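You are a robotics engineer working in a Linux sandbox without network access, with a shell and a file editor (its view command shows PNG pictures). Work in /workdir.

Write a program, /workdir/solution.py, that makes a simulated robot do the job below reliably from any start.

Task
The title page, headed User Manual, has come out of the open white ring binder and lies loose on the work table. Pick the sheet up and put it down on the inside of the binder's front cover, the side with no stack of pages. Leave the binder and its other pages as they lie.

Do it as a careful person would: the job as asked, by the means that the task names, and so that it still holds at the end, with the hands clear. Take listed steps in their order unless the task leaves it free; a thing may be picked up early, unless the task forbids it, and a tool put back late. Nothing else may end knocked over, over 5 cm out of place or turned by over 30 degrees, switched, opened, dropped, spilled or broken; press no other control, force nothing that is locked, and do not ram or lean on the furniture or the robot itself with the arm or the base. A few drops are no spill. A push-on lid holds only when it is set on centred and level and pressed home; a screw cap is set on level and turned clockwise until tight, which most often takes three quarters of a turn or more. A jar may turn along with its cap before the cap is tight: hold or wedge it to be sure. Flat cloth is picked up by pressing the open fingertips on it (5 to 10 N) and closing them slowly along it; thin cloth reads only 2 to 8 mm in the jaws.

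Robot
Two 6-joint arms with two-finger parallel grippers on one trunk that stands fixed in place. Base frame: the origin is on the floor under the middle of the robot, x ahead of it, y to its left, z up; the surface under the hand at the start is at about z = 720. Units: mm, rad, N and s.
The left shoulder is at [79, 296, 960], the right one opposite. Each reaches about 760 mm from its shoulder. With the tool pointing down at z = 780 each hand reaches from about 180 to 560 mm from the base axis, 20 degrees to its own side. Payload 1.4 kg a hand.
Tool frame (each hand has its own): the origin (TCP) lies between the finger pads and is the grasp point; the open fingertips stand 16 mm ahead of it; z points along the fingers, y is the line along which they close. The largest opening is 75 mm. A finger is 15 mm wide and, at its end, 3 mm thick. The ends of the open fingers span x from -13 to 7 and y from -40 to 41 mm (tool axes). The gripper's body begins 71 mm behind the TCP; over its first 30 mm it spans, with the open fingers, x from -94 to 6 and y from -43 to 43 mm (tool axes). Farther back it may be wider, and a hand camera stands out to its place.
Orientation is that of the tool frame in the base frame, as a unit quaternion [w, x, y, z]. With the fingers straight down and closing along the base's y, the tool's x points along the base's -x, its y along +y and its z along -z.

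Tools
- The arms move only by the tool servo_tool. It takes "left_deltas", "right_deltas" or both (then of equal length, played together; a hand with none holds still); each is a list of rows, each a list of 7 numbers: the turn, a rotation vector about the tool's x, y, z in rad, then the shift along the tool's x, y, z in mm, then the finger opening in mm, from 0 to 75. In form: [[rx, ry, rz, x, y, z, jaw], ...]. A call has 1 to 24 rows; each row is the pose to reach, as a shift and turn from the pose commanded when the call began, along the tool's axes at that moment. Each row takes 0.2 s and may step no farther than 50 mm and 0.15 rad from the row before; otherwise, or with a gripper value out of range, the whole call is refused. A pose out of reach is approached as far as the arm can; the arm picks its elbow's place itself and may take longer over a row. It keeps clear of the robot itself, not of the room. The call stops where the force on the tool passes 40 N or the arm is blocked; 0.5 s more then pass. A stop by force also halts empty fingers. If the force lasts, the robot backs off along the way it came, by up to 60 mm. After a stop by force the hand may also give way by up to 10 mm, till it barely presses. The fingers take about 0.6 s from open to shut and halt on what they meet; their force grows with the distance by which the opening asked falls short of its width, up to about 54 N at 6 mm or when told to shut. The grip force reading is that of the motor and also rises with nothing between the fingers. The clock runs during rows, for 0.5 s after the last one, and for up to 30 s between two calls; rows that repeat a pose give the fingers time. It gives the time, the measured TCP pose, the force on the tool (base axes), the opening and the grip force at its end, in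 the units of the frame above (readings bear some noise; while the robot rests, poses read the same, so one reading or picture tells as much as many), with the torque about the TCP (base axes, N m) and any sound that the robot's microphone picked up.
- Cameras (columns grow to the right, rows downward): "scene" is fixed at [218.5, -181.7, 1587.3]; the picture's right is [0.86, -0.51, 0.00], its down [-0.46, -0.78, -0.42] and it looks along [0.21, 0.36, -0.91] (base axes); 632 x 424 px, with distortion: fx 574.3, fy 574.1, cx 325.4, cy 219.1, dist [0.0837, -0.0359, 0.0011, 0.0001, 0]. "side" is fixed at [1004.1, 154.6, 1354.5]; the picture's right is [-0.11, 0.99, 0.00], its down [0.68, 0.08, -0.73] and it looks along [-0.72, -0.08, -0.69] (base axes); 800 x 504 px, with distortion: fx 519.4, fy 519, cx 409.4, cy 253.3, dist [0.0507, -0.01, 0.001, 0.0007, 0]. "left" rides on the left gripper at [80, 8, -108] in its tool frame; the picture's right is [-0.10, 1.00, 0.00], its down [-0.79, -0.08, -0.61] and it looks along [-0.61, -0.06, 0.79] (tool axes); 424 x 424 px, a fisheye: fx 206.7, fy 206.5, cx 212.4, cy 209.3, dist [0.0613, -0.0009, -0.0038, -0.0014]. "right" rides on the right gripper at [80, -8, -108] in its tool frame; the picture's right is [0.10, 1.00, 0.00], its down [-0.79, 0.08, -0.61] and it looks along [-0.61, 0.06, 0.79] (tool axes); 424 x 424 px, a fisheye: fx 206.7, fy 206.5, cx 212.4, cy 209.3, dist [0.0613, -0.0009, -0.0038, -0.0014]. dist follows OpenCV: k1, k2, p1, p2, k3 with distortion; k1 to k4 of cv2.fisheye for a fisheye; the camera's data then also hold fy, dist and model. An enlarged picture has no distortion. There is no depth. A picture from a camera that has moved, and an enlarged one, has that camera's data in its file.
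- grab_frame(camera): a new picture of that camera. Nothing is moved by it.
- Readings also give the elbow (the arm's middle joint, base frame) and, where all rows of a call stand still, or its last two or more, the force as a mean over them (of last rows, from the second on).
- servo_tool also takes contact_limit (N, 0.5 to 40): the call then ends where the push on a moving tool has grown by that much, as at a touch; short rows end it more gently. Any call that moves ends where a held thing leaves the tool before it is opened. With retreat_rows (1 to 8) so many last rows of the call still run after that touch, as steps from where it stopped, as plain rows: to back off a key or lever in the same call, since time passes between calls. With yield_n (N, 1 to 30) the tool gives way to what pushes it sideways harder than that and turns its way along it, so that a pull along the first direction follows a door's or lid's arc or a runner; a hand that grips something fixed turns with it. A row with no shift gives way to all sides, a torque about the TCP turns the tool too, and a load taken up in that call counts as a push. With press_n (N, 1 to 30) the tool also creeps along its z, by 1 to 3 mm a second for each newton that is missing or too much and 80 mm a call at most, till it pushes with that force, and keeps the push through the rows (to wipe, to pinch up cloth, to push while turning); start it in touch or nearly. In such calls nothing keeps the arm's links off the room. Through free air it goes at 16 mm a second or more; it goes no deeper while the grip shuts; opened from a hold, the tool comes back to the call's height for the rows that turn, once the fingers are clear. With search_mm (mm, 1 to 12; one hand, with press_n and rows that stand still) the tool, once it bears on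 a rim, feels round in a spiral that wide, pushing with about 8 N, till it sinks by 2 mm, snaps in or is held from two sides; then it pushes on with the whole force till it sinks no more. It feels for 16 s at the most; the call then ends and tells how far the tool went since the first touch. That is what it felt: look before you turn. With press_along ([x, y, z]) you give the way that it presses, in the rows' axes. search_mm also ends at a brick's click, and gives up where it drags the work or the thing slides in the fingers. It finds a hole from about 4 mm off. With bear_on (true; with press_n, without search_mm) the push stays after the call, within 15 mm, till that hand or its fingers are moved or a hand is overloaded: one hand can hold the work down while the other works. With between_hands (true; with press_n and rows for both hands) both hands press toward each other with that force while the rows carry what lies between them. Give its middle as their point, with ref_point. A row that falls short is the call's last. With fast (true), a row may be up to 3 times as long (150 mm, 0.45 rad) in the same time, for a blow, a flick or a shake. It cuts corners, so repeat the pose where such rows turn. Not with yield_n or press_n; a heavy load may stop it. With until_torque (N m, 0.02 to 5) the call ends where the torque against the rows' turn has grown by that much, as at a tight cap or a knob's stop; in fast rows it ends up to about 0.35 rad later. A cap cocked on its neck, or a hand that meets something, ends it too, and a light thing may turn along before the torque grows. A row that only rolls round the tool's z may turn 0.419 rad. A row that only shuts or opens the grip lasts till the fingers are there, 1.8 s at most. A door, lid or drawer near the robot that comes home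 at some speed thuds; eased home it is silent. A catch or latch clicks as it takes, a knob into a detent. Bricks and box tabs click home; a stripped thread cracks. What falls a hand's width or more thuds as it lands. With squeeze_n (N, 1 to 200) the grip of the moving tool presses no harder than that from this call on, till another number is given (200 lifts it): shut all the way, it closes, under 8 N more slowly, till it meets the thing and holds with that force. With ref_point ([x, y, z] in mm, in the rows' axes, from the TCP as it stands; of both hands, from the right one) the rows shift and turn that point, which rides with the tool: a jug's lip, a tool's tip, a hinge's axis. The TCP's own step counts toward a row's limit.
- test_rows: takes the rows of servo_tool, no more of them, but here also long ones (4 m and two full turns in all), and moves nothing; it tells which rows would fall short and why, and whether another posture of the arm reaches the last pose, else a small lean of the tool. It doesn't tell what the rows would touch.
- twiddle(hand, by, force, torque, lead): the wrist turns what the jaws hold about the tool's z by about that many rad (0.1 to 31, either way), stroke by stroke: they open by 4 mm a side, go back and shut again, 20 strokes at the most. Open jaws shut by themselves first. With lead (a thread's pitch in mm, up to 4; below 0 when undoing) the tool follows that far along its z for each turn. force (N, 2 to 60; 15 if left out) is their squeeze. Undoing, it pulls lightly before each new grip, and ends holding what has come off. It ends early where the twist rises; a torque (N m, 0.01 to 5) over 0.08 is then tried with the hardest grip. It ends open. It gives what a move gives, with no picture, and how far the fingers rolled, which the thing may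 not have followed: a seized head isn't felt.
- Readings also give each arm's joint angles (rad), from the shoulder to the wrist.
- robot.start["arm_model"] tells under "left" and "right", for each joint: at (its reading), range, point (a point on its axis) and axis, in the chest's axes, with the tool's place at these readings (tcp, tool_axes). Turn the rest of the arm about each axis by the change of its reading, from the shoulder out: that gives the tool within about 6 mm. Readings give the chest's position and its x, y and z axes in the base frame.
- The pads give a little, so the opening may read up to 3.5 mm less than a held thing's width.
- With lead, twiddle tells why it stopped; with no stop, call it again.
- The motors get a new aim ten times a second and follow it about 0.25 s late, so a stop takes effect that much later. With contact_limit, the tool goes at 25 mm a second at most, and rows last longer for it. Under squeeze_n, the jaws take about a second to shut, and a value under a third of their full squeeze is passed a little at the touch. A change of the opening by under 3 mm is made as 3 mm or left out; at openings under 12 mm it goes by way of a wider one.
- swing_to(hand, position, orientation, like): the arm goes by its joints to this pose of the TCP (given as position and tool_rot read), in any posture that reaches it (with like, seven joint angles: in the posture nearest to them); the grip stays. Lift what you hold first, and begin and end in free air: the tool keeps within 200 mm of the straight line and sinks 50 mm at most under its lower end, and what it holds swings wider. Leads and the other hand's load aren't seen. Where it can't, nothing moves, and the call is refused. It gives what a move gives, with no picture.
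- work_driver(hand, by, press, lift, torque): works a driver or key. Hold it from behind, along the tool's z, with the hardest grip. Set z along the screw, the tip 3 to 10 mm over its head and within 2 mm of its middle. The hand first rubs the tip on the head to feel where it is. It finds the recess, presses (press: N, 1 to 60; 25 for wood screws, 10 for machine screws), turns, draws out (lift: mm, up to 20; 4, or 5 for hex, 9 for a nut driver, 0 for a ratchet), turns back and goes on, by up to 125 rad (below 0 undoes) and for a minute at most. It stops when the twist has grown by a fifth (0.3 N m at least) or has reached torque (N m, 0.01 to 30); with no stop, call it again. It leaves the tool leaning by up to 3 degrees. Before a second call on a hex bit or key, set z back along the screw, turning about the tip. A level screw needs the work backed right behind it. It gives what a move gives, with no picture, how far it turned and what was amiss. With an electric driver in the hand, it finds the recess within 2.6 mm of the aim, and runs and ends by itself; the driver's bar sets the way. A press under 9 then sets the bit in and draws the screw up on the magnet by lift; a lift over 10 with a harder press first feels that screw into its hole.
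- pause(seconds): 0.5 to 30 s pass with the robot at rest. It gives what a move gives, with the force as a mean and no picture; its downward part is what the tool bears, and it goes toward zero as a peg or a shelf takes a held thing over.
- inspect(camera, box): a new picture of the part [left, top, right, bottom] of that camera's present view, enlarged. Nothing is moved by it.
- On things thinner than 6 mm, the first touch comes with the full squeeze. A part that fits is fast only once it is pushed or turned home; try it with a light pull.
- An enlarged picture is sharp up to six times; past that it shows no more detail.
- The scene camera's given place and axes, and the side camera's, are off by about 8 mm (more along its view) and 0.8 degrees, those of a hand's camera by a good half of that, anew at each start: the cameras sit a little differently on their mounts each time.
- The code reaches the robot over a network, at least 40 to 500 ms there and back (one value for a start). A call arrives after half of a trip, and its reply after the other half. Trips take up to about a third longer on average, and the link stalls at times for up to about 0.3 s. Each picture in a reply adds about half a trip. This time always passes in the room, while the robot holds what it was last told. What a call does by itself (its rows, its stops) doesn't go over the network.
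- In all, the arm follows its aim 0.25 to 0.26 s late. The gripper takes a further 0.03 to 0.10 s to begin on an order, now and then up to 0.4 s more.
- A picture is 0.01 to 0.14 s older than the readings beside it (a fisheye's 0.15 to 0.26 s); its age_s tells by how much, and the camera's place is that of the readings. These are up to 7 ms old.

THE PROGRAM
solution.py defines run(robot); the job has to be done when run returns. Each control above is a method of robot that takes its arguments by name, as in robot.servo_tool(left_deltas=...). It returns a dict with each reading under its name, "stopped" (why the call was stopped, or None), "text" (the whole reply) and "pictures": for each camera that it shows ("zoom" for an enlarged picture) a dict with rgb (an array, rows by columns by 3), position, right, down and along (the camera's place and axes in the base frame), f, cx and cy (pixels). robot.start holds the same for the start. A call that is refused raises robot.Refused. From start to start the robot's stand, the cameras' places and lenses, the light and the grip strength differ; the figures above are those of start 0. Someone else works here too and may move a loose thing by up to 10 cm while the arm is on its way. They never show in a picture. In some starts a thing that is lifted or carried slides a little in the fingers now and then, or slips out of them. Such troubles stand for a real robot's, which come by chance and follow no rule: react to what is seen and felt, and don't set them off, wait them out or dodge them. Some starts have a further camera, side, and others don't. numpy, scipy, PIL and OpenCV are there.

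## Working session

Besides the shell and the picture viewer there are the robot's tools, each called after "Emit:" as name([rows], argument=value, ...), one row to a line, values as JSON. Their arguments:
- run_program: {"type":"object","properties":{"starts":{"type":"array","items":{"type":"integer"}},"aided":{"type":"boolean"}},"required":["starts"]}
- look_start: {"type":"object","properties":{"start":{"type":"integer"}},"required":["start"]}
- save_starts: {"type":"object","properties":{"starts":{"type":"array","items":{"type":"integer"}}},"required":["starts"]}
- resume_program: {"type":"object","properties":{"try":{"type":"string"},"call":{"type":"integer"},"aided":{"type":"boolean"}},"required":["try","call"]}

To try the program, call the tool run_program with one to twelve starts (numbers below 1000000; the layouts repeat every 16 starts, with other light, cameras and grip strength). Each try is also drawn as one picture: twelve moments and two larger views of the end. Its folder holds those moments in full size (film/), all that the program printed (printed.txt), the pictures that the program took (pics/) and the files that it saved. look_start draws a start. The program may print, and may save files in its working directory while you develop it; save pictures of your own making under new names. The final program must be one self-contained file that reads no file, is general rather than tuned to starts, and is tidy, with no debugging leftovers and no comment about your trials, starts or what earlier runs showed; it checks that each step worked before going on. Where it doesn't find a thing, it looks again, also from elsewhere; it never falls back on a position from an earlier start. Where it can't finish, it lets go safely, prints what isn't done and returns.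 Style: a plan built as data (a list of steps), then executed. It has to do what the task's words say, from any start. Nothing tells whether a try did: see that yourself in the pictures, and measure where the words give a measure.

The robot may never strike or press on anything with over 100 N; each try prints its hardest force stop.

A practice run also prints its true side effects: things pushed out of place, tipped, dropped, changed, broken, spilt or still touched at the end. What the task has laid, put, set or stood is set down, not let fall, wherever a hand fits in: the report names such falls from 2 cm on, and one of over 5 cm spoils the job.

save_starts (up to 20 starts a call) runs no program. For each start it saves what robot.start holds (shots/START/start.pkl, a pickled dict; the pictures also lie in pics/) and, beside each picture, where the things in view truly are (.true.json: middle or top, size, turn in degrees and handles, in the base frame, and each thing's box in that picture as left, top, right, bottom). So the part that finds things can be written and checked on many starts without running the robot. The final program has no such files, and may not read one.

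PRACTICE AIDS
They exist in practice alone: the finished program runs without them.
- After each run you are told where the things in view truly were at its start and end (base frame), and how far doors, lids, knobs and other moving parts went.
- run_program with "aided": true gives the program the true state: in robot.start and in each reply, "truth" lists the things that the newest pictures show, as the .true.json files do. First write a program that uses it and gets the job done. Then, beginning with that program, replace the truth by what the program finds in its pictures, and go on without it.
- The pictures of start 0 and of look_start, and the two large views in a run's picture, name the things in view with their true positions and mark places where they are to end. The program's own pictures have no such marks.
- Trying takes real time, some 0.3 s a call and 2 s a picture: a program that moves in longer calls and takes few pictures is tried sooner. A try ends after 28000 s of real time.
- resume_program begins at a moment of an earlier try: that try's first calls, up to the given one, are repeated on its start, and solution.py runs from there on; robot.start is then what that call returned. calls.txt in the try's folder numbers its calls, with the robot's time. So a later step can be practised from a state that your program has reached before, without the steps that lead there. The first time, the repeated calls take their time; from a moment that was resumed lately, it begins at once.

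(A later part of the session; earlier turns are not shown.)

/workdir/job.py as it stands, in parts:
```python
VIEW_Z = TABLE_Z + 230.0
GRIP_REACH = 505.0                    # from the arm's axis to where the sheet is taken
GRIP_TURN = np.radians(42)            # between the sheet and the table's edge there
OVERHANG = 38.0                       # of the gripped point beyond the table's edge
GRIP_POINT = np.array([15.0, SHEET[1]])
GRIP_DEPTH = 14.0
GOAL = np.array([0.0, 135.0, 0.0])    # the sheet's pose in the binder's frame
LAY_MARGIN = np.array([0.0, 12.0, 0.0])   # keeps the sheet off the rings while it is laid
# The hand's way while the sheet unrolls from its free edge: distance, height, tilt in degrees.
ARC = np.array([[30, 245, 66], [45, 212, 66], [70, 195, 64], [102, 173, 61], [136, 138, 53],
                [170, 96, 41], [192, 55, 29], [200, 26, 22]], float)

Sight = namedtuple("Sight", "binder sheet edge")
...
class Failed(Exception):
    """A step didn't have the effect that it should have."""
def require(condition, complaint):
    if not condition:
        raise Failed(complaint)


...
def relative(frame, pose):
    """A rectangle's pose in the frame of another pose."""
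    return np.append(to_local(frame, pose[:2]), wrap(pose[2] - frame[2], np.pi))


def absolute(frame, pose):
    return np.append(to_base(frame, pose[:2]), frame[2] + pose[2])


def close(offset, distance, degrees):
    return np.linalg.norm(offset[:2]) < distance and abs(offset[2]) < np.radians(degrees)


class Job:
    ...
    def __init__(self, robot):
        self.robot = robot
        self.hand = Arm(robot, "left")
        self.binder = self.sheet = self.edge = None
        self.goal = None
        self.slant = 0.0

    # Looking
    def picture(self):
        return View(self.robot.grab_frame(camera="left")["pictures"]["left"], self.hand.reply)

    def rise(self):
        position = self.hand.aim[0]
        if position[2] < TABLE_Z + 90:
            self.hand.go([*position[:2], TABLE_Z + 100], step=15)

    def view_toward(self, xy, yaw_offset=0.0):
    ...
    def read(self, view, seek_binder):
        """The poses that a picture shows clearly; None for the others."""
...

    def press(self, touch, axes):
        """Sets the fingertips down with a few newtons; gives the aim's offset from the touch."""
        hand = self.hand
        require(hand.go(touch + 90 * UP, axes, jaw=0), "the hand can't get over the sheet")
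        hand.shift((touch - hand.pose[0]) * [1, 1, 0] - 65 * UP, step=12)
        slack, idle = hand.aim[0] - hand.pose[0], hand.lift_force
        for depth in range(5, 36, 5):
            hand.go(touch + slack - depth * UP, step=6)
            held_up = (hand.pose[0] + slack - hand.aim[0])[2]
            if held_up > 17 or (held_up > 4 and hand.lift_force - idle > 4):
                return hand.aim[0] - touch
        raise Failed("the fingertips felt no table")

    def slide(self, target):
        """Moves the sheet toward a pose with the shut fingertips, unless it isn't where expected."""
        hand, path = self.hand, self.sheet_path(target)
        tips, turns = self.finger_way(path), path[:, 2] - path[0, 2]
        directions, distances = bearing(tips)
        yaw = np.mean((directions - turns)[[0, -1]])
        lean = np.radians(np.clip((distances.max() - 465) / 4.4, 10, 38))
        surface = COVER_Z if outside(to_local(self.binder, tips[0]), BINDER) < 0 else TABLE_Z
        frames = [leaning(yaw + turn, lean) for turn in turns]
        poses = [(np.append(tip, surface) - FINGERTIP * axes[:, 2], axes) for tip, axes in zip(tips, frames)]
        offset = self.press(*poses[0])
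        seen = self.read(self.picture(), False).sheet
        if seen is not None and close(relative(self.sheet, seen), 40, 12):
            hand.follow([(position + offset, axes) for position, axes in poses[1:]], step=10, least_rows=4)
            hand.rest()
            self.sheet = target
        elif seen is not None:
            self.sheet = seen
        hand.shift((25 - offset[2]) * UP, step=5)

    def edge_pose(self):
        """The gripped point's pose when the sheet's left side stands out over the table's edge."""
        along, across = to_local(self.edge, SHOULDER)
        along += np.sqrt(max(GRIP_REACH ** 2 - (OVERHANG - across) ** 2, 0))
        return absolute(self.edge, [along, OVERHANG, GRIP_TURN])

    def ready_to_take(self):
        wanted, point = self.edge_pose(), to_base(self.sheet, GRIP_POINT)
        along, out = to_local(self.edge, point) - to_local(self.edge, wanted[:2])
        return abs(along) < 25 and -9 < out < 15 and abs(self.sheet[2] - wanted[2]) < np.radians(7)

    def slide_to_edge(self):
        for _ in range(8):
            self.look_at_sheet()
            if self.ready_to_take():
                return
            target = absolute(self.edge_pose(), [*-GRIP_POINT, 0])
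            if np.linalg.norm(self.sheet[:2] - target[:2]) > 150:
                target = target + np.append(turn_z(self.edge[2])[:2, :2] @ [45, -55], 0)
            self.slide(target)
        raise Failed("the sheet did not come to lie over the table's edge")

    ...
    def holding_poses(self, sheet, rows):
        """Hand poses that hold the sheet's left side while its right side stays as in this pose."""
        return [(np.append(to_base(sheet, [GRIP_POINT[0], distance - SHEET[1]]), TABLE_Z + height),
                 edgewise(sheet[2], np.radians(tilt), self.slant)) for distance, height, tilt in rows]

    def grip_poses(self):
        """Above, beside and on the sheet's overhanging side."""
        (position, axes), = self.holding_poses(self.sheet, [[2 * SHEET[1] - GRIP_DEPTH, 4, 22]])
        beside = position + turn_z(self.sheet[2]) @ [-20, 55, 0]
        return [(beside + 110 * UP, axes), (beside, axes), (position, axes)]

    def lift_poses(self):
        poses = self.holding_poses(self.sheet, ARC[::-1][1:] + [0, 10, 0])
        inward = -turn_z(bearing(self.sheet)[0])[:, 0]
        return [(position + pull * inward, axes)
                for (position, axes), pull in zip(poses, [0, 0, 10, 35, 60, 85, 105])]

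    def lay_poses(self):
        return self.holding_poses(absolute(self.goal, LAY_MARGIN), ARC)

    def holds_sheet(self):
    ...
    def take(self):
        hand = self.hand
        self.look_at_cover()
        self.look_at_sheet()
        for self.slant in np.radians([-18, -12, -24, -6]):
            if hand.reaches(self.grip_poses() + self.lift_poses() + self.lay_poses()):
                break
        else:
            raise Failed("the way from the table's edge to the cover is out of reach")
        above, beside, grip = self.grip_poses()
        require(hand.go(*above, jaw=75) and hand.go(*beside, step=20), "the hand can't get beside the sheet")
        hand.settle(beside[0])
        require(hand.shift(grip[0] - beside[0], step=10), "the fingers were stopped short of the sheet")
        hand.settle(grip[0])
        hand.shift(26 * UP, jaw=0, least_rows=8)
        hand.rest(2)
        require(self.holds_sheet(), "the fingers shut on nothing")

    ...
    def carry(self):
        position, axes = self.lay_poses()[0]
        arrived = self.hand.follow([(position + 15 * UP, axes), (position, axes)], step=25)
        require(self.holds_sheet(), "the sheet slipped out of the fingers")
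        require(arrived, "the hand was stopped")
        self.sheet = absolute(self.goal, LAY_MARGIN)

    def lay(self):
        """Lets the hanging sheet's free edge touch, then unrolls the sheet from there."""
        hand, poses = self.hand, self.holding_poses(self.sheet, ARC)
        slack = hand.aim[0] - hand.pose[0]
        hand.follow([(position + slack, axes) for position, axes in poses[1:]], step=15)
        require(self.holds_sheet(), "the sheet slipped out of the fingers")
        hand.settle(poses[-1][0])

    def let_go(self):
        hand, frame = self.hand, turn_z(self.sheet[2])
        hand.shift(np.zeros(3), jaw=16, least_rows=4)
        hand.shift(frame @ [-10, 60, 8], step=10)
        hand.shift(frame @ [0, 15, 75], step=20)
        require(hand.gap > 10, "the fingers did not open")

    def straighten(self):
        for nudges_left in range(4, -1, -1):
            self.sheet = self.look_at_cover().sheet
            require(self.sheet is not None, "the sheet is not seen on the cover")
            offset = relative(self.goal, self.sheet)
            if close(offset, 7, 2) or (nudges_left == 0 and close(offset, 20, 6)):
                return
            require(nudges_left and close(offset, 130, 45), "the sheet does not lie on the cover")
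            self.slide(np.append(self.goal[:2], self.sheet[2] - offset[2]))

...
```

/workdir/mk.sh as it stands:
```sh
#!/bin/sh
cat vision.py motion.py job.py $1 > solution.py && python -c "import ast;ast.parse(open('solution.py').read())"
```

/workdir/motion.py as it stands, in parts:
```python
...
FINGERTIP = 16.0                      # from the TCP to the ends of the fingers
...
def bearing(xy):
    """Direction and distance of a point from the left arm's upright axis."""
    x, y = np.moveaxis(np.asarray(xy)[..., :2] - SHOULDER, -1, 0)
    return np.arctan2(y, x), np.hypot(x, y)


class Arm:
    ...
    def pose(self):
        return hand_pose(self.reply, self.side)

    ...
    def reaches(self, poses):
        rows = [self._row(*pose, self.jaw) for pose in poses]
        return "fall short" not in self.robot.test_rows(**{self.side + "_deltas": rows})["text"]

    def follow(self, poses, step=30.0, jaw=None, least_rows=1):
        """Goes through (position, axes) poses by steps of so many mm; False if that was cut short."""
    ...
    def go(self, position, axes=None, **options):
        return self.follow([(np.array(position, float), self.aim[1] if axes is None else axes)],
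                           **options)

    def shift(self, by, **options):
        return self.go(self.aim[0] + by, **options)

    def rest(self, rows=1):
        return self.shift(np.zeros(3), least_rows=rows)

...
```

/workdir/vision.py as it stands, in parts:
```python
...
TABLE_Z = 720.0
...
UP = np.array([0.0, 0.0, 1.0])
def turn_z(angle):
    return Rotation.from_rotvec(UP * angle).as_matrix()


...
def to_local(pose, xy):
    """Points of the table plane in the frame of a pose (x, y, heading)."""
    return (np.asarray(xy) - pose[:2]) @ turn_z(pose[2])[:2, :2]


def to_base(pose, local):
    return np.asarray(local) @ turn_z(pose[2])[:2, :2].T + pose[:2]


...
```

```bash
cd /workdir && cp job.py job_old.py && python - <<'E'
s=open('job.py').read()
def rep(a,b):
    global s
    assert s.count(a)==1,(s.count(a),a)
    s=s.replace(a,b)
rep('''GRIP_REACH = 505.0 ''','''GRIP_REACH = 495.0 ''')
rep('np.radians(42)  ','np.radians(47)  ')
rep('OVERHANG = 38.0','OVERHANG = 36.0')
rep('''GOAL = np.array([0.0, 135.0, 0.0])    # the sheet's pose in the binder's frame
LAY_MARGIN = np.array([0.0, 12.0, 0.0])   # keeps the sheet off the rings while it is laid
''','''GOAL = np.array([0.0, 138.0, 0.0])    # the sheet's pose in the binder's frame
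RING_MARGIN = 19.0                    # farther from the rings while it is laid
''')
rep('''ARC = np.array([[30, 245, 66], [45, 212, 66], [70, 195, 64], [102, 173, 61], [136, 138, 53],
                [170, 96, 41], [192, 55, 29], [200, 26, 22]], float)
''','''ARC = np.array([[45, 245, 82], [50, 225, 80], [75, 200, 73], [102, 175, 64], [136, 138, 53],
                [170, 96, 41], [192, 55, 29], [200, 26, 22]], float)
LIFT_PULL = [0, 0, 15, 45, 85, 125, 145]      # along the table's edge, to stay in reach
''')
rep('''        self.goal = None
        self.slant = 0.0
''','''        self.goal = self.landing = None
        self.slant = 0.0
''')
rep('''        if position[2] < TABLE_Z + 90:
            self.hand.go([*position[:2], TABLE_Z + 100], step=15)
''','''        if position[2] < TABLE_Z + 90:
            self.hand.go([max(position[0], 320), position[1], TABLE_Z + 100], step=15)
''')
rep('''    def press(self, touch, axes):
        """Sets the fingertips down with a few newtons; gives the aim's offset from the touch."""
        hand = self.hand
        require(hand.go(touch + 90 * UP, axes, jaw=0), "the hand can't get over the sheet")
        hand.shift((touch - hand.pose[0]) * [1, 1, 0] - 65 * UP, step=12)
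''','''    def press(self, touch):
        """Sets the fingertips down with a few newtons; gives the aim's offset from the touch."""
        hand = self.hand
        hand.go(hand.aim[0] + (touch - hand.pose[0]) * [1, 1, 0] - (HOVER - 25) * UP, step=12)
''')
rep('''GRIP_REACH = 495.0''','''HOVER = 100.0
GRIP_REACH = 495.0''')
rep('''    def slide(self, target):
''','''    def slide(self, target, exactly=False):
''')
rep('''        offset = self.press(*poses[0])
        seen = self.read(self.picture(), False).sheet
        if seen is not None and close(relative(self.sheet, seen), 40, 12):
            hand.follow([(position + offset, axes) for position, axes in poses[1:]], step=10, least_rows=4)
            hand.rest()
            self.sheet = target
        elif seen is not None:
            self.sheet = seen
        hand.shift((25 - offset[2]) * UP, step=5)
''','''        touch, axes = poses[0]
        require(hand.go(touch + HOVER * UP, axes, jaw=0), "the hand can't get over the sheet")
        seen = self.read(self.picture(), False).sheet
        if seen is not None and not close(relative(self.sheet, seen), 30, 10):
            self.sheet = seen
            return
        offset, start = self.press(touch), hand.pose
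        hand.follow([(position + offset, axes) for position, axes in poses[1:]], step=10, least_rows=4)
        hand.rest()
        if exactly:
            hand.trim(start[0] + poses[-1][0] - touch, turn_z(turns[-1]) @ start[1])
        self.sheet = target
        hand.shift((25 - offset[2]) * UP, step=5)
''')
rep('''    def ready_to_take(self):
        wanted, point = self.edge_pose(), to_base(self.sheet, GRIP_POINT)
        along, out = to_local(self.edge, point) - to_local(self.edge, wanted[:2])
        return abs(along) < 25 and -9 < out < 15 and abs(self.sheet[2] - wanted[2]) < np.radians(7)
''','''    def ready_to_take(self, tolerance):
        wanted, point = self.edge_pose(), to_base(self.sheet, GRIP_POINT)
        along, out = to_local(self.edge, point) - to_local(self.edge, wanted[:2])
        misses = [along / 22, (out - 3) / 11, (self.sheet[2] - wanted[2]) / np.radians(7)]
        return np.abs(misses).max() < tolerance
''')
rep('if self.ready_to_take():','if self.ready_to_take(1.0):')
rep('''        inward = -turn_z(bearing(self.sheet)[0])[:, 0]
        return [(position + pull * inward, axes)
                for (position, axes), pull in zip(poses, [0, 0, 10, 35, 60, 85, 105])]

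    def lay_poses(self):
        return self.holding_poses(absolute(self.goal, LAY_MARGIN), ARC)
''','''        return [(position - pull * turn_z(self.edge[2])[:, 0], axes)
                for (position, axes), pull in zip(poses, LIFT_PULL)]

    def lay_poses(self):
        return self.holding_poses(self.landing, ARC)

    @staticmethod
    def leaving_poses(sheet, position, axes):
        """Off the side of a sheet that has been let go, then up."""
        return [(position + turn_z(sheet[2]) @ shift, axes) for shift in ([5, 60, 8], [15, 75, 85])]

    def plan_carry(self):
        """Chooses how to hold the sheet and where to land it so that the whole way is in reach."""
        square = np.clip(self.sheet[2] - np.radians(62), np.radians(-22), np.radians(-10))
        for along in (0, 15, 30, 45):
            self.landing = absolute(self.goal, [along, RING_MARGIN, 0])
            for self.slant in square + np.radians([0, -5, 5, -10]):
                position, axes = self.lay_poses()[-1]
                leaving = self.leaving_poses(self.landing, position - [12, 0, 0], axes)
                if self.hand.reaches(self.grip_poses() + self.lift_poses() + self.lay_poses() + leaving):
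                    return
        raise Failed("the way from the table's edge to the cover is out of reach")
''')
rep('''        for self.slant in np.radians([-18, -12, -24, -6]):
            if hand.reaches(self.grip_poses() + self.lift_poses() + self.lay_poses()):
                break
        else:
            raise Failed("the way from the table's edge to the cover is out of reach")
''','''        require(self.ready_to_take(1.6), "the sheet no longer lies over the table's edge")
        self.plan_carry()
''')
rep('''        self.sheet = absolute(self.goal, LAY_MARGIN)
''','''        self.sheet = self.landing
''')
rep('''hand, poses = self.hand, self.holding_poses(self.sheet, ARC)
        slack''','''hand, poses = self.hand, self.lay_poses()
        slack''')
rep('''        hand, frame = self.hand, turn_z(self.sheet[2])
        hand.shift(np.zeros(3), jaw=16, least_rows=4)
        hand.shift(frame @ [-10, 60, 8], step=10)
        hand.shift(frame @ [0, 15, 75], step=20)
        require(hand.gap > 10, "the fingers did not open")
''','''        hand = self.hand
        hand.shift(np.zeros(3), jaw=16, least_rows=4)
        require(hand.gap > 10, "the fingers did not open")
        aside, above = self.leaving_poses(self.sheet, *hand.aim)
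        require(hand.go(*aside, step=10) or hand.go(aside[0] + [30, 0, 0], step=10),
                "the fingers can't get off the sheet")
        hand.go(*above, step=20)
''')
rep('self.sheet[2] - offset[2]))','self.sheet[2] - offset[2]), exactly=True)')
open('job.py','w').write(s)

s=open('motion.py').read()
s+='''
    def trim(self, position, axes):
        """Drags pressed fingertips on till they read this place and heading, then eases the drag."""
        added = np.zeros(3)
        for _ in range(4):
            error = (position - self.pose[0]) * [1, 1, 0]
            twist = Rotation.from_matrix(axes @ self.pose[1].T).as_rotvec()[2]
            if np.linalg.norm(error) < 2.5 and abs(twist) < 0.015:
                break
            error, turn = np.clip(error, -8, 8), turn_z(np.clip(twist, -0.05, 0.05))
            tip = FINGERTIP * self.aim[1][:, 2]
            self.go(self.aim[0] + error + tip - turn @ tip, turn @ self.aim[1], least_rows=2)
            added += error
        self.shift(-added)
'''
open('motion.py','w').write(s)
E
./mk.sh debug.py
```

```text
(no output)
```

Emit:
run_program(starts=[0,1,2,3], aided=true)

```text
start 0: the program ran to its end; ended at 220 s after 126 calls; force stops 0; side effects: none; picture: runs/014_start0/film.png
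truly, at the start (base frame, mm): user manual page middle [701.0, 118.0, 720.0], its own corners [[552.0, 203.0, 720.0], [574.0, -12.0, 720.0], [851.0, 17.0, 720.0], [829.0, 232.0, 720.0]], 100% lying open; open front cover of the binder top [338.0, 68.0, 723.0], turned 96.0 degrees; binder ring half middle [352.0, -67.0, 743.0], turned to -0.0 degrees (shut 0.0, open 20.0); binder ring half middle [349.0, -46.0, 743.0], turned to -0.0 degrees (shut 0.0, open 20.0); ring binder middle [350.0, -56.0, 724.0], turned 96.0 degrees; important information page middle [359.0, -158.0, 727.0], its own corners [[211.0, -71.0, 732.0], [231.0, -286.0, 725.0], [509.0, -261.0, 725.0], [489.0, -46.0, 732.0]], 100% lying open; setting up page middle [361.0, -157.0, 726.0], its own corners [[212.0, -72.0, 731.0], [233.0, -287.0, 725.0], [511.0, -259.0, 725.0], [490.0, -44.0, 731.0]], 100% lying open; service record page middle [359.0, -157.0, 725.0], its own corners [[212.0, -70.0, 731.0], [231.0, -285.0, 724.0], [509.0, -260.0, 724.0], [489.0, -45.0, 730.0]], 100% lying open; spare parts page middle [361.0, -157.0, 725.0], its own corners [[212.0, -72.0, 730.0], [234.0, -287.0, 724.0], [512.0, -258.0, 724.0], [490.0, -43.0, 730.0]], 100% lying open; fault log page middle [360.0, -157.0, 725.0], its own corners [[211.0, -70.0, 729.0], [231.0, -285.0, 724.0], [509.0, -260.0, 724.0], [489.0, -45.0, 729.0]], 100% lying open; ring lever middle [204.0, -71.0, 731.0], turned to -0.0 degrees (shut 0.0, open 40.0); binder back cover middle [364.0, -199.0, 721.0], turned to 0.0 degrees (shut 97.0, open 0.0); ring lever middle [497.0, -42.0, 731.0], turned to -0.0 degrees (shut 0.0, open 40.0); binder front cover middle [337.0, 86.0, 721.0], turned to 0.0 degrees (shut 97.0, open 0.0); ballpoint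 pen middle [638.0, -255.0, 725.0], turned 41.0 degrees; pen button middle [684.0, -212.0, 725.0], slid to -0.0 (shut 0.0, open 6.0)
truly, at the end (base frame, mm): user manual page middle [338.0, 89.0, 723.0], its own corners [[188.0, 173.0, 723.0], [212.0, -42.0, 723.0], [489.0, -10.0, 723.0], [465.0, 205.0, 723.0]], 100% lying open; open front cover of the binder top [338.0, 68.0, 723.0], turned 96.0 degrees; binder front cover middle [337.0, 86.0, 721.0], turned to 0.0 degrees (shut 97.0, open 0.0); binder back cover middle [364.0, -199.0, 721.0], turned to 0.0 degrees (shut 97.0, open 0.0); important information page middle [359.0, -158.0, 727.0], its own corners [[211.0, -71.0, 732.0], [231.0, -286.0, 726.0], [509.0, -261.0, 725.0], [489.0, -46.0, 732.0]], 100% lying open; setting up page middle [361.0, -157.0, 726.0], its own corners [[212.0, -72.0, 731.0], [233.0, -287.0, 725.0], [511.0, -259.0, 725.0], [490.0, -44.0, 732.0]], 100% lying open; service record page middle [359.0, -157.0, 726.0], its own corners [[212.0, -70.0, 731.0], [231.0, -285.0, 724.0], [509.0, -260.0, 724.0], [489.0, -45.0, 730.0]], 100% lying open; spare parts page middle [361.0, -157.0, 725.0], its own corners [[212.0, -72.0, 730.0], [234.0, -287.0, 724.0], [512.0, -258.0, 724.0], [490.0, -43.0, 730.0]], 100% lying open; eraser middle [500.0, -600.0, 726.0], turned 90.0 degrees; ring lever middle [204.0, -71.0, 731.0], turned to -0.0 degrees (shut 0.0, open 40.0); binder ring half middle [352.0, -67.0, 743.0], turned to -0.0 degrees (shut 0.0, open 20.0); binder ring half middle [349.0, -46.0, 743.0], turned to -0.0 degrees (shut 0.0, open 20.0)
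truly, parts that move: binder ring half turns from 0 (shut) to 20 (open) degrees: -0 at the start, -0 to -0 on the way, -0 at the end; binder ring half turns from 0 (shut) to 20 (open) degrees: -0 at the start, -0 to -0 on the way, -0 at the end; ring lever turns from 0 (shut) to 40 (open) degrees: -0 at the start, -0 to -0 on the way, -0 at the end; binder back cover turns from 97 (shut) to 0 (open) degrees: 0 at the start, 0 to 0 on the way, 0 at the end; ring lever turns from 0 (shut) to 40 (open) degrees: -0 at the start, -0 to -0 on the way, -0 at the end; binder front cover turns from 97 (shut) to 0 (open) degrees: 0 at the start, 0 to 0 on the way, 0 at the end; pen button slides from 0 (shut) to 6 (open) mm: -0 at the start, -0 to -0 on the way, -0 at the end; ring lever turns from 0 (shut) to 40 (open) degrees: -0 at the start, -0 to -0 on the way, -0 at the end
The title page lies on the inside of the front cover.

start 1: the program ran to its end; ended at 149 s after 96 calls; force stops 0; side effects: none; picture: runs/014_start1/film.png
truly, at the start (base frame, mm): user manual page middle [651.0, 168.0, 720.0], its own corners [[502.0, 253.0, 720.0], [524.0, 38.0, 720.0], [801.0, 67.0, 720.0], [779.0, 282.0, 720.0]], 100% lying open; open front cover of the binder top [288.0, 118.0, 723.0], turned 96.0 degrees; binder ring half middle [301.0, -17.0, 743.0], turned to -0.0 degrees (shut 0.0, open 20.0); binder ring half middle [299.0, 4.0, 743.0], turned to -0.0 degrees (shut 0.0, open 20.0); ring binder middle [300.0, -7.0, 724.0], turned 96.0 degrees; important information page middle [309.0, -108.0, 727.0], its own corners [[161.0, -21.0, 732.0], [181.0, -236.0, 725.0], [458.0, -211.0, 725.0], [439.0, 4.0, 732.0]], 100% lying open; setting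 up page middle [311.0, -108.0, 726.0], its own corners [[162.0, -22.0, 731.0], [183.0, -237.0, 725.0], [461.0, -209.0, 725.0], [440.0, 6.0, 731.0]], 100% lying open; daily checks page middle [310.0, -107.0, 726.0], its own corners [[162.0, -22.0, 731.0], [183.0, -236.0, 724.0], [460.0, -209.0, 724.0], [440.0, 5.0, 731.0]], 100% lying open; service record page middle [309.0, -107.0, 725.0], its own corners [[161.0, -21.0, 731.0], [181.0, -235.0, 724.0], [459.0, -210.0, 724.0], [439.0, 5.0, 730.0]], 100% lying open; spare parts page middle [311.0, -107.0, 725.0], its own corners [[162.0, -22.0, 730.0], [184.0, -237.0, 724.0], [462.0, -208.0, 724.0], [440.0, 6.0, 730.0]], 100% lying open; fault log page middle [309.0, -107.0, 725.0], its own corners [[161.0, -21.0, 729.0], [181.0, -235.0, 724.0], [459.0, -210.0, 724.0], [439.0, 5.0, 729.0]], 100% lying open; binder back cover middle [314.0, -149.0, 721.0], turned to 0.0 degrees (shut 97.0, open 0.0); ring lever middle [447.0, 8.0, 731.0], turned to -0.0 degrees (shut 0.0, open 40.0); ring lever middle [154.0, -21.0, 731.0], turned to -0.0 degrees (shut 0.0, open 40.0); binder front cover middle [287.0, 136.0, 721.0], turned to 0.0 degrees (shut 97.0, open 0.0); ballpoint pen middle [588.0, -205.0, 725.0], turned 41.0 degrees
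truly, at the end (base frame, mm): user manual page middle [288.0, 138.0, 723.0], its own corners [[139.0, 224.0, 723.0], [160.0, 9.0, 723.0], [438.0, 35.0, 723.0], [417.0, 250.0, 723.0]], 100% lying open; open front cover of the binder top [288.0, 118.0, 723.0], turned 96.0 degrees; binder front cover middle [287.0, 136.0, 721.0], turned to 0.0 degrees (shut 97.0, open 0.0); eraser middle [450.0, -550.0, 726.0], turned 90.0 degrees; binder back cover middle [314.0, -149.0, 721.0], turned to 0.0 degrees (shut 97.0, open 0.0); binder ring half middle [299.0, 4.0, 743.0], turned to -0.0 degrees (shut 0.0, open 20.0); important information page middle [309.0, -108.0, 727.0], its own corners [[161.0, -21.0, 732.0], [181.0, -236.0, 726.0], [458.0, -211.0, 725.0], [439.0, 4.0, 732.0]], 100% lying open; setting up page middle [311.0, -108.0, 726.0], its own corners [[162.0, -22.0, 731.0], [183.0, -237.0, 725.0], [461.0, -209.0, 725.0], [440.0, 6.0, 732.0]], 100% lying open; spare parts page middle [311.0, -107.0, 725.0], its own corners [[162.0, -22.0, 730.0], [184.0, -237.0, 724.0], [462.0, -208.0, 724.0], [440.0, 6.0, 730.0]], 100% lying open; binder ring half middle [301.0, -17.0, 743.0], turned to -0.0 degrees (shut 0.0, open 20.0); ring binder middle [300.0, -7.0, 724.0], turned 96.0 degrees; ring lever middle [447.0, 8.0, 731.0], turned to -0.0 degrees (shut 0.0, open 40.0); highlighter middle [605.0, -550.0, 728.0], turned 90.0 degrees
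truly, parts that move: binder ring half turns from 0 (shut) to 20 (open) degrees: -0 at the start, -0 to -0 on the way, -0 at the end; binder ring half turns from 0 (shut) to 20 (open) degrees: -0 at the start, -0 to -0 on the way, -0 at the end; binder back cover turns from 97 (shut) to 0 (open) degrees: 0 at the start, 0 to 0 on the way, 0 at the end; ring lever turns from 0 (shut) to 40 (open) degrees: -0 at the start, -0 to -0 on the way, -0 at the end; ring lever turns from 0 (shut) to 40 (open) degrees: -0 at the start, -0 to -0 on the way, -0 at the end; binder front cover turns from 97 (shut) to 0 (open) degrees: 0 at the start, 0 to 0 on the way, 0 at the end; ring lever turns from 0 (shut) to 40 (open) degrees: -0 at the start, -0 to -0 on the way, -0 at the end; pen button slides from 0 (shut) to 6 (open) mm: -0 at the start, -0 to -0 on the way, -0 at the end
The title page lies on the inside of the front cover.

start 2: the program ran to its end; ended at 134 s after 75 calls; force stops 0; side effects: none; picture: runs/014_start2/film.png
truly, at the start (base frame, mm): user manual page middle [701.0, 218.0, 720.0], its own corners [[552.0, 303.0, 720.0], [574.0, 88.0, 720.0], [851.0, 117.0, 720.0], [829.0, 332.0, 720.0]], 100% lying open; open front cover of the binder top [338.0, 168.0, 723.0], turned 96.0 degrees; binder ring half middle [351.0, 33.0, 743.0], turned to -0.0 degrees (shut 0.0, open 20.0); ring lever middle [204.0, 29.0, 731.0], turned to -0.0 degrees (shut 0.0, open 40.0); binder ring half middle [349.0, 54.0, 743.0], turned to -0.0 degrees (shut 0.0, open 20.0); ring binder middle [350.0, 43.0, 724.0], turned 96.0 degrees; important information page middle [359.0, -58.0, 727.0], its own corners [[211.0, 29.0, 732.0], [231.0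, -186.0, 725.0], [508.0, -161.0, 725.0], [489.0, 54.0, 732.0]], 100% lying open; service record page middle [359.0, -57.0, 725.0], its own corners [[211.0, 29.0, 731.0], [231.0, -185.0, 724.0], [509.0, -160.0, 724.0], [489.0, 55.0, 730.0]], 100% lying open; setting up page middle [361.0, -58.0, 726.0], its own corners [[212.0, 28.0, 731.0], [233.0, -187.0, 725.0], [511.0, -159.0, 725.0], [490.0, 56.0, 731.0]], 100% lying open; fault log page middle [359.0, -57.0, 725.0], its own corners [[211.0, 29.0, 729.0], [231.0, -185.0, 724.0], [509.0, -160.0, 724.0], [489.0, 55.0, 729.0]], 100% lying open; spare parts page middle [361.0, -57.0, 725.0], its own corners [[212.0, 28.0, 730.0], [234.0, -187.0, 724.0], [512.0, -158.0, 724.0], [490.0, 56.0, 730.0]], 100% lying open; binder back cover middle [364.0, -99.0, 721.0], turned to 0.0 degrees (shut 97.0, open 0.0); binder front cover middle [337.0, 186.0, 721.0], turned to 0.0 degrees (shut 97.0, open 0.0); ring lever middle [497.0, 58.0, 731.0], turned to -0.0 degrees (shut 0.0, open 40.0); ballpoint pen middle [638.0, -155.0, 725.0], turned 41.0 degrees
truly, at the end (base frame, mm): user manual page middle [338.0, 189.0, 724.0], its own corners [[188.0, 274.0, 723.0], [211.0, 59.0, 723.0], [489.0, 89.0, 723.0], [465.0, 304.0, 723.0]], 100% lying open; open front cover of the binder top [338.0, 168.0, 723.0], turned 95.0 degrees; binder front cover middle [337.0, 186.0, 721.0], turned to 0.0 degrees (shut 97.0, open 0.0); binder ring half middle [349.0, 54.0, 743.0], turned to -0.0 degrees (shut 0.0, open 20.0); eraser middle [500.0, -500.0, 726.0], turned 90.0 degrees; binder ring half middle [351.0, 33.0, 743.0], turned to -0.0 degrees (shut 0.0, open 20.0); ring binder middle [350.0, 43.0, 724.0], turned 95.0 degrees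; ring lever middle [497.0, 58.0, 731.0], turned to -0.0 degrees (shut 0.0, open 40.0); ring lever middle [204.0, 29.0, 731.0], turned to -0.0 degrees (shut 0.0, open 40.0); binder back cover middle [364.0, -99.0, 721.0], turned to 0.0 degrees (shut 97.0, open 0.0)
truly, parts that move: binder ring half turns from 0 (shut) to 20 (open) degrees: -0 at the start, -0 to -0 on the way, -0 at the end; ring lever turns from 0 (shut) to 40 (open) degrees: -0 at the start, -0 to -0 on the way, -0 at the end; binder ring half turns from 0 (shut) to 20 (open) degrees: -0 at the start, -0 to -0 on the way, -0 at the end; binder back cover turns from 97 (shut) to 0 (open) degrees: 0 at the start, 0 to 0 on the way, 0 at the end; binder front cover turns from 97 (shut) to 0 (open) degrees: 0 at the start, 0 to 0 on the way, 0 at the end; ring lever turns from 0 (shut) to 40 (open) degrees: -0 at the start, -0 to -0 on the way, -0 at the end; pen button slides from 0 (shut) to 6 (open) mm: -0 at the start, -0 to -0 on the way, -0 at the end; ring lever turns from 0 (shut) to 40 (open) degrees: -0 at the start, -0 to -0 on the way, -0 at the end
The title page lies on the inside of the front cover.

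start 3: the program ran to its end; ended at 141 s after 79 calls; force stops 0; side effects: none; picture: runs/014_start3/film.png
truly, at the start (base frame, mm): user manual page middle [751.0, 168.0, 720.0], its own corners [[602.0, 253.0, 720.0], [624.0, 38.0, 720.0], [901.0, 67.0, 720.0], [879.0, 282.0, 720.0]], 100% lying open; open front cover of the binder top [388.0, 118.0, 723.0], turned 96.0 degrees; ring lever middle [254.0, -21.0, 731.0], turned to -0.0 degrees (shut 0.0, open 40.0); binder ring half middle [401.0, -17.0, 743.0], turned to -0.0 degrees (shut 0.0, open 20.0); binder ring half middle [399.0, 4.0, 743.0], turned to -0.0 degrees (shut 0.0, open 20.0); binder front cover middle [387.0, 136.0, 721.0], turned to 0.0 degrees (shut 97.0, open 0.0); ring binder middle [400.0, -6.0, 724.0], turned 96.0 degrees; important information page middle [409.0, -108.0, 727.0], its own corners [[261.0, -21.0, 732.0], [281.0, -236.0, 725.0], [559.0, -211.0, 725.0], [539.0, 4.0, 732.0]], 100% lying open; setting up page middle [411.0, -107.0, 726.0], its own corners [[262.0, -22.0, 731.0], [283.0, -237.0, 725.0], [561.0, -209.0, 725.0], [540.0, 6.0, 731.0]], 100% lying open; spare parts page middle [411.0, -107.0, 725.0], its own corners [[262.0, -22.0, 730.0], [284.0, -237.0, 724.0], [562.0, -208.0, 724.0], [540.0, 7.0, 730.0]], 100% lying open; binder back cover middle [414.0, -149.0, 721.0], turned to 0.0 degrees (shut 97.0, open 0.0); ring lever middle [547.0, 8.0, 731.0], turned to -0.0 degrees (shut 0.0, open 40.0)
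truly, at the end (base frame, mm): user manual page middle [386.0, 138.0, 724.0], its own corners [[236.0, 222.0, 723.0], [260.0, 7.0, 723.0], [538.0, 38.0, 723.0], [513.0, 253.0, 723.0]], 100% lying open; open front cover of the binder top [388.0, 118.0, 723.0], turned 96.0 degrees; binder front cover middle [387.0, 136.0, 721.0], turned to 0.0 degrees (shut 97.0, open 0.0); binder ring half middle [399.0, 4.0, 743.0], turned to -0.0 degrees (shut 0.0, open 20.0); binder back cover middle [414.0, -149.0, 721.0], turned to 0.0 degrees (shut 97.0, open 0.0); eraser middle [550.0, -550.0, 726.0], turned 90.0 degrees; binder ring half middle [402.0, -17.0, 743.0], turned to -0.0 degrees (shut 0.0, open 20.0); ring binder middle [400.0, -6.0, 724.0], turned 96.0 degrees; important information page middle [409.0, -108.0, 727.0], its own corners [[261.0, -21.0, 732.0], [281.0, -236.0, 726.0], [559.0, -211.0, 725.0], [539.0, 4.0, 732.0]], 100% lying open; setting up page middle [411.0, -107.0, 726.0], its own corners [[262.0, -22.0, 731.0], [283.0, -237.0, 725.0], [561.0, -209.0, 725.0], [540.0, 6.0, 732.0]], 100% lying open; service record page middle [409.0, -107.0, 726.0], its own corners [[262.0, -20.0, 731.0], [281.0, -235.0, 724.0], [559.0, -210.0, 724.0], [539.0, 5.0, 730.0]], 100% lying open; fault log page middle [410.0, -107.0, 725.0], its own corners [[261.0, -20.0, 729.0], [281.0, -235.0, 724.0], [559.0, -210.0, 724.0], [539.0, 5.0, 729.0]], 100% lying open; spare parts page middle [411.0, -107.0, 725.0], its own corners [[262.0, -22.0, 730.0], [284.0, -237.0, 724.0], [562.0, -208.0, 724.0], [540.0, 7.0, 730.0]], 100% lying open; ring lever middle [254.0, -21.0, 731.0], turned to -0.0 degrees (shut 0.0, open 40.0)
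truly, parts that move: ring lever turns from 0 (shut) to 40 (open) degrees: -0 at the start, -0 to -0 on the way, -0 at the end; binder ring half turns from 0 (shut) to 20 (open) degrees: -0 at the start, -0 to -0 on the way, -0 at the end; binder ring half turns from 0 (shut) to 20 (open) degrees: -0 at the start, -0 to -0 on the way, -0 at the end; binder front cover turns from 97 (shut) to 0 (open) degrees: 0 at the start, 0 to 0 on the way, 0 at the end; binder back cover turns from 97 (shut) to 0 (open) degrees: 0 at the start, 0 to 0 on the way, 0 at the end; ring lever turns from 0 (shut) to 40 (open) degrees: -0 at the start, -0 to -0 on the way, -0 at the end; ring lever turns from 0 (shut) to 40 (open) degrees: -0 at the start, -0 to -0 on the way, -0 at the end; pen button slides from 0 (shut) to 6 (open) mm: -0 at the start, -0 to -0 on the way, -0 at the end
The title page lies on the inside of the front cover.
```

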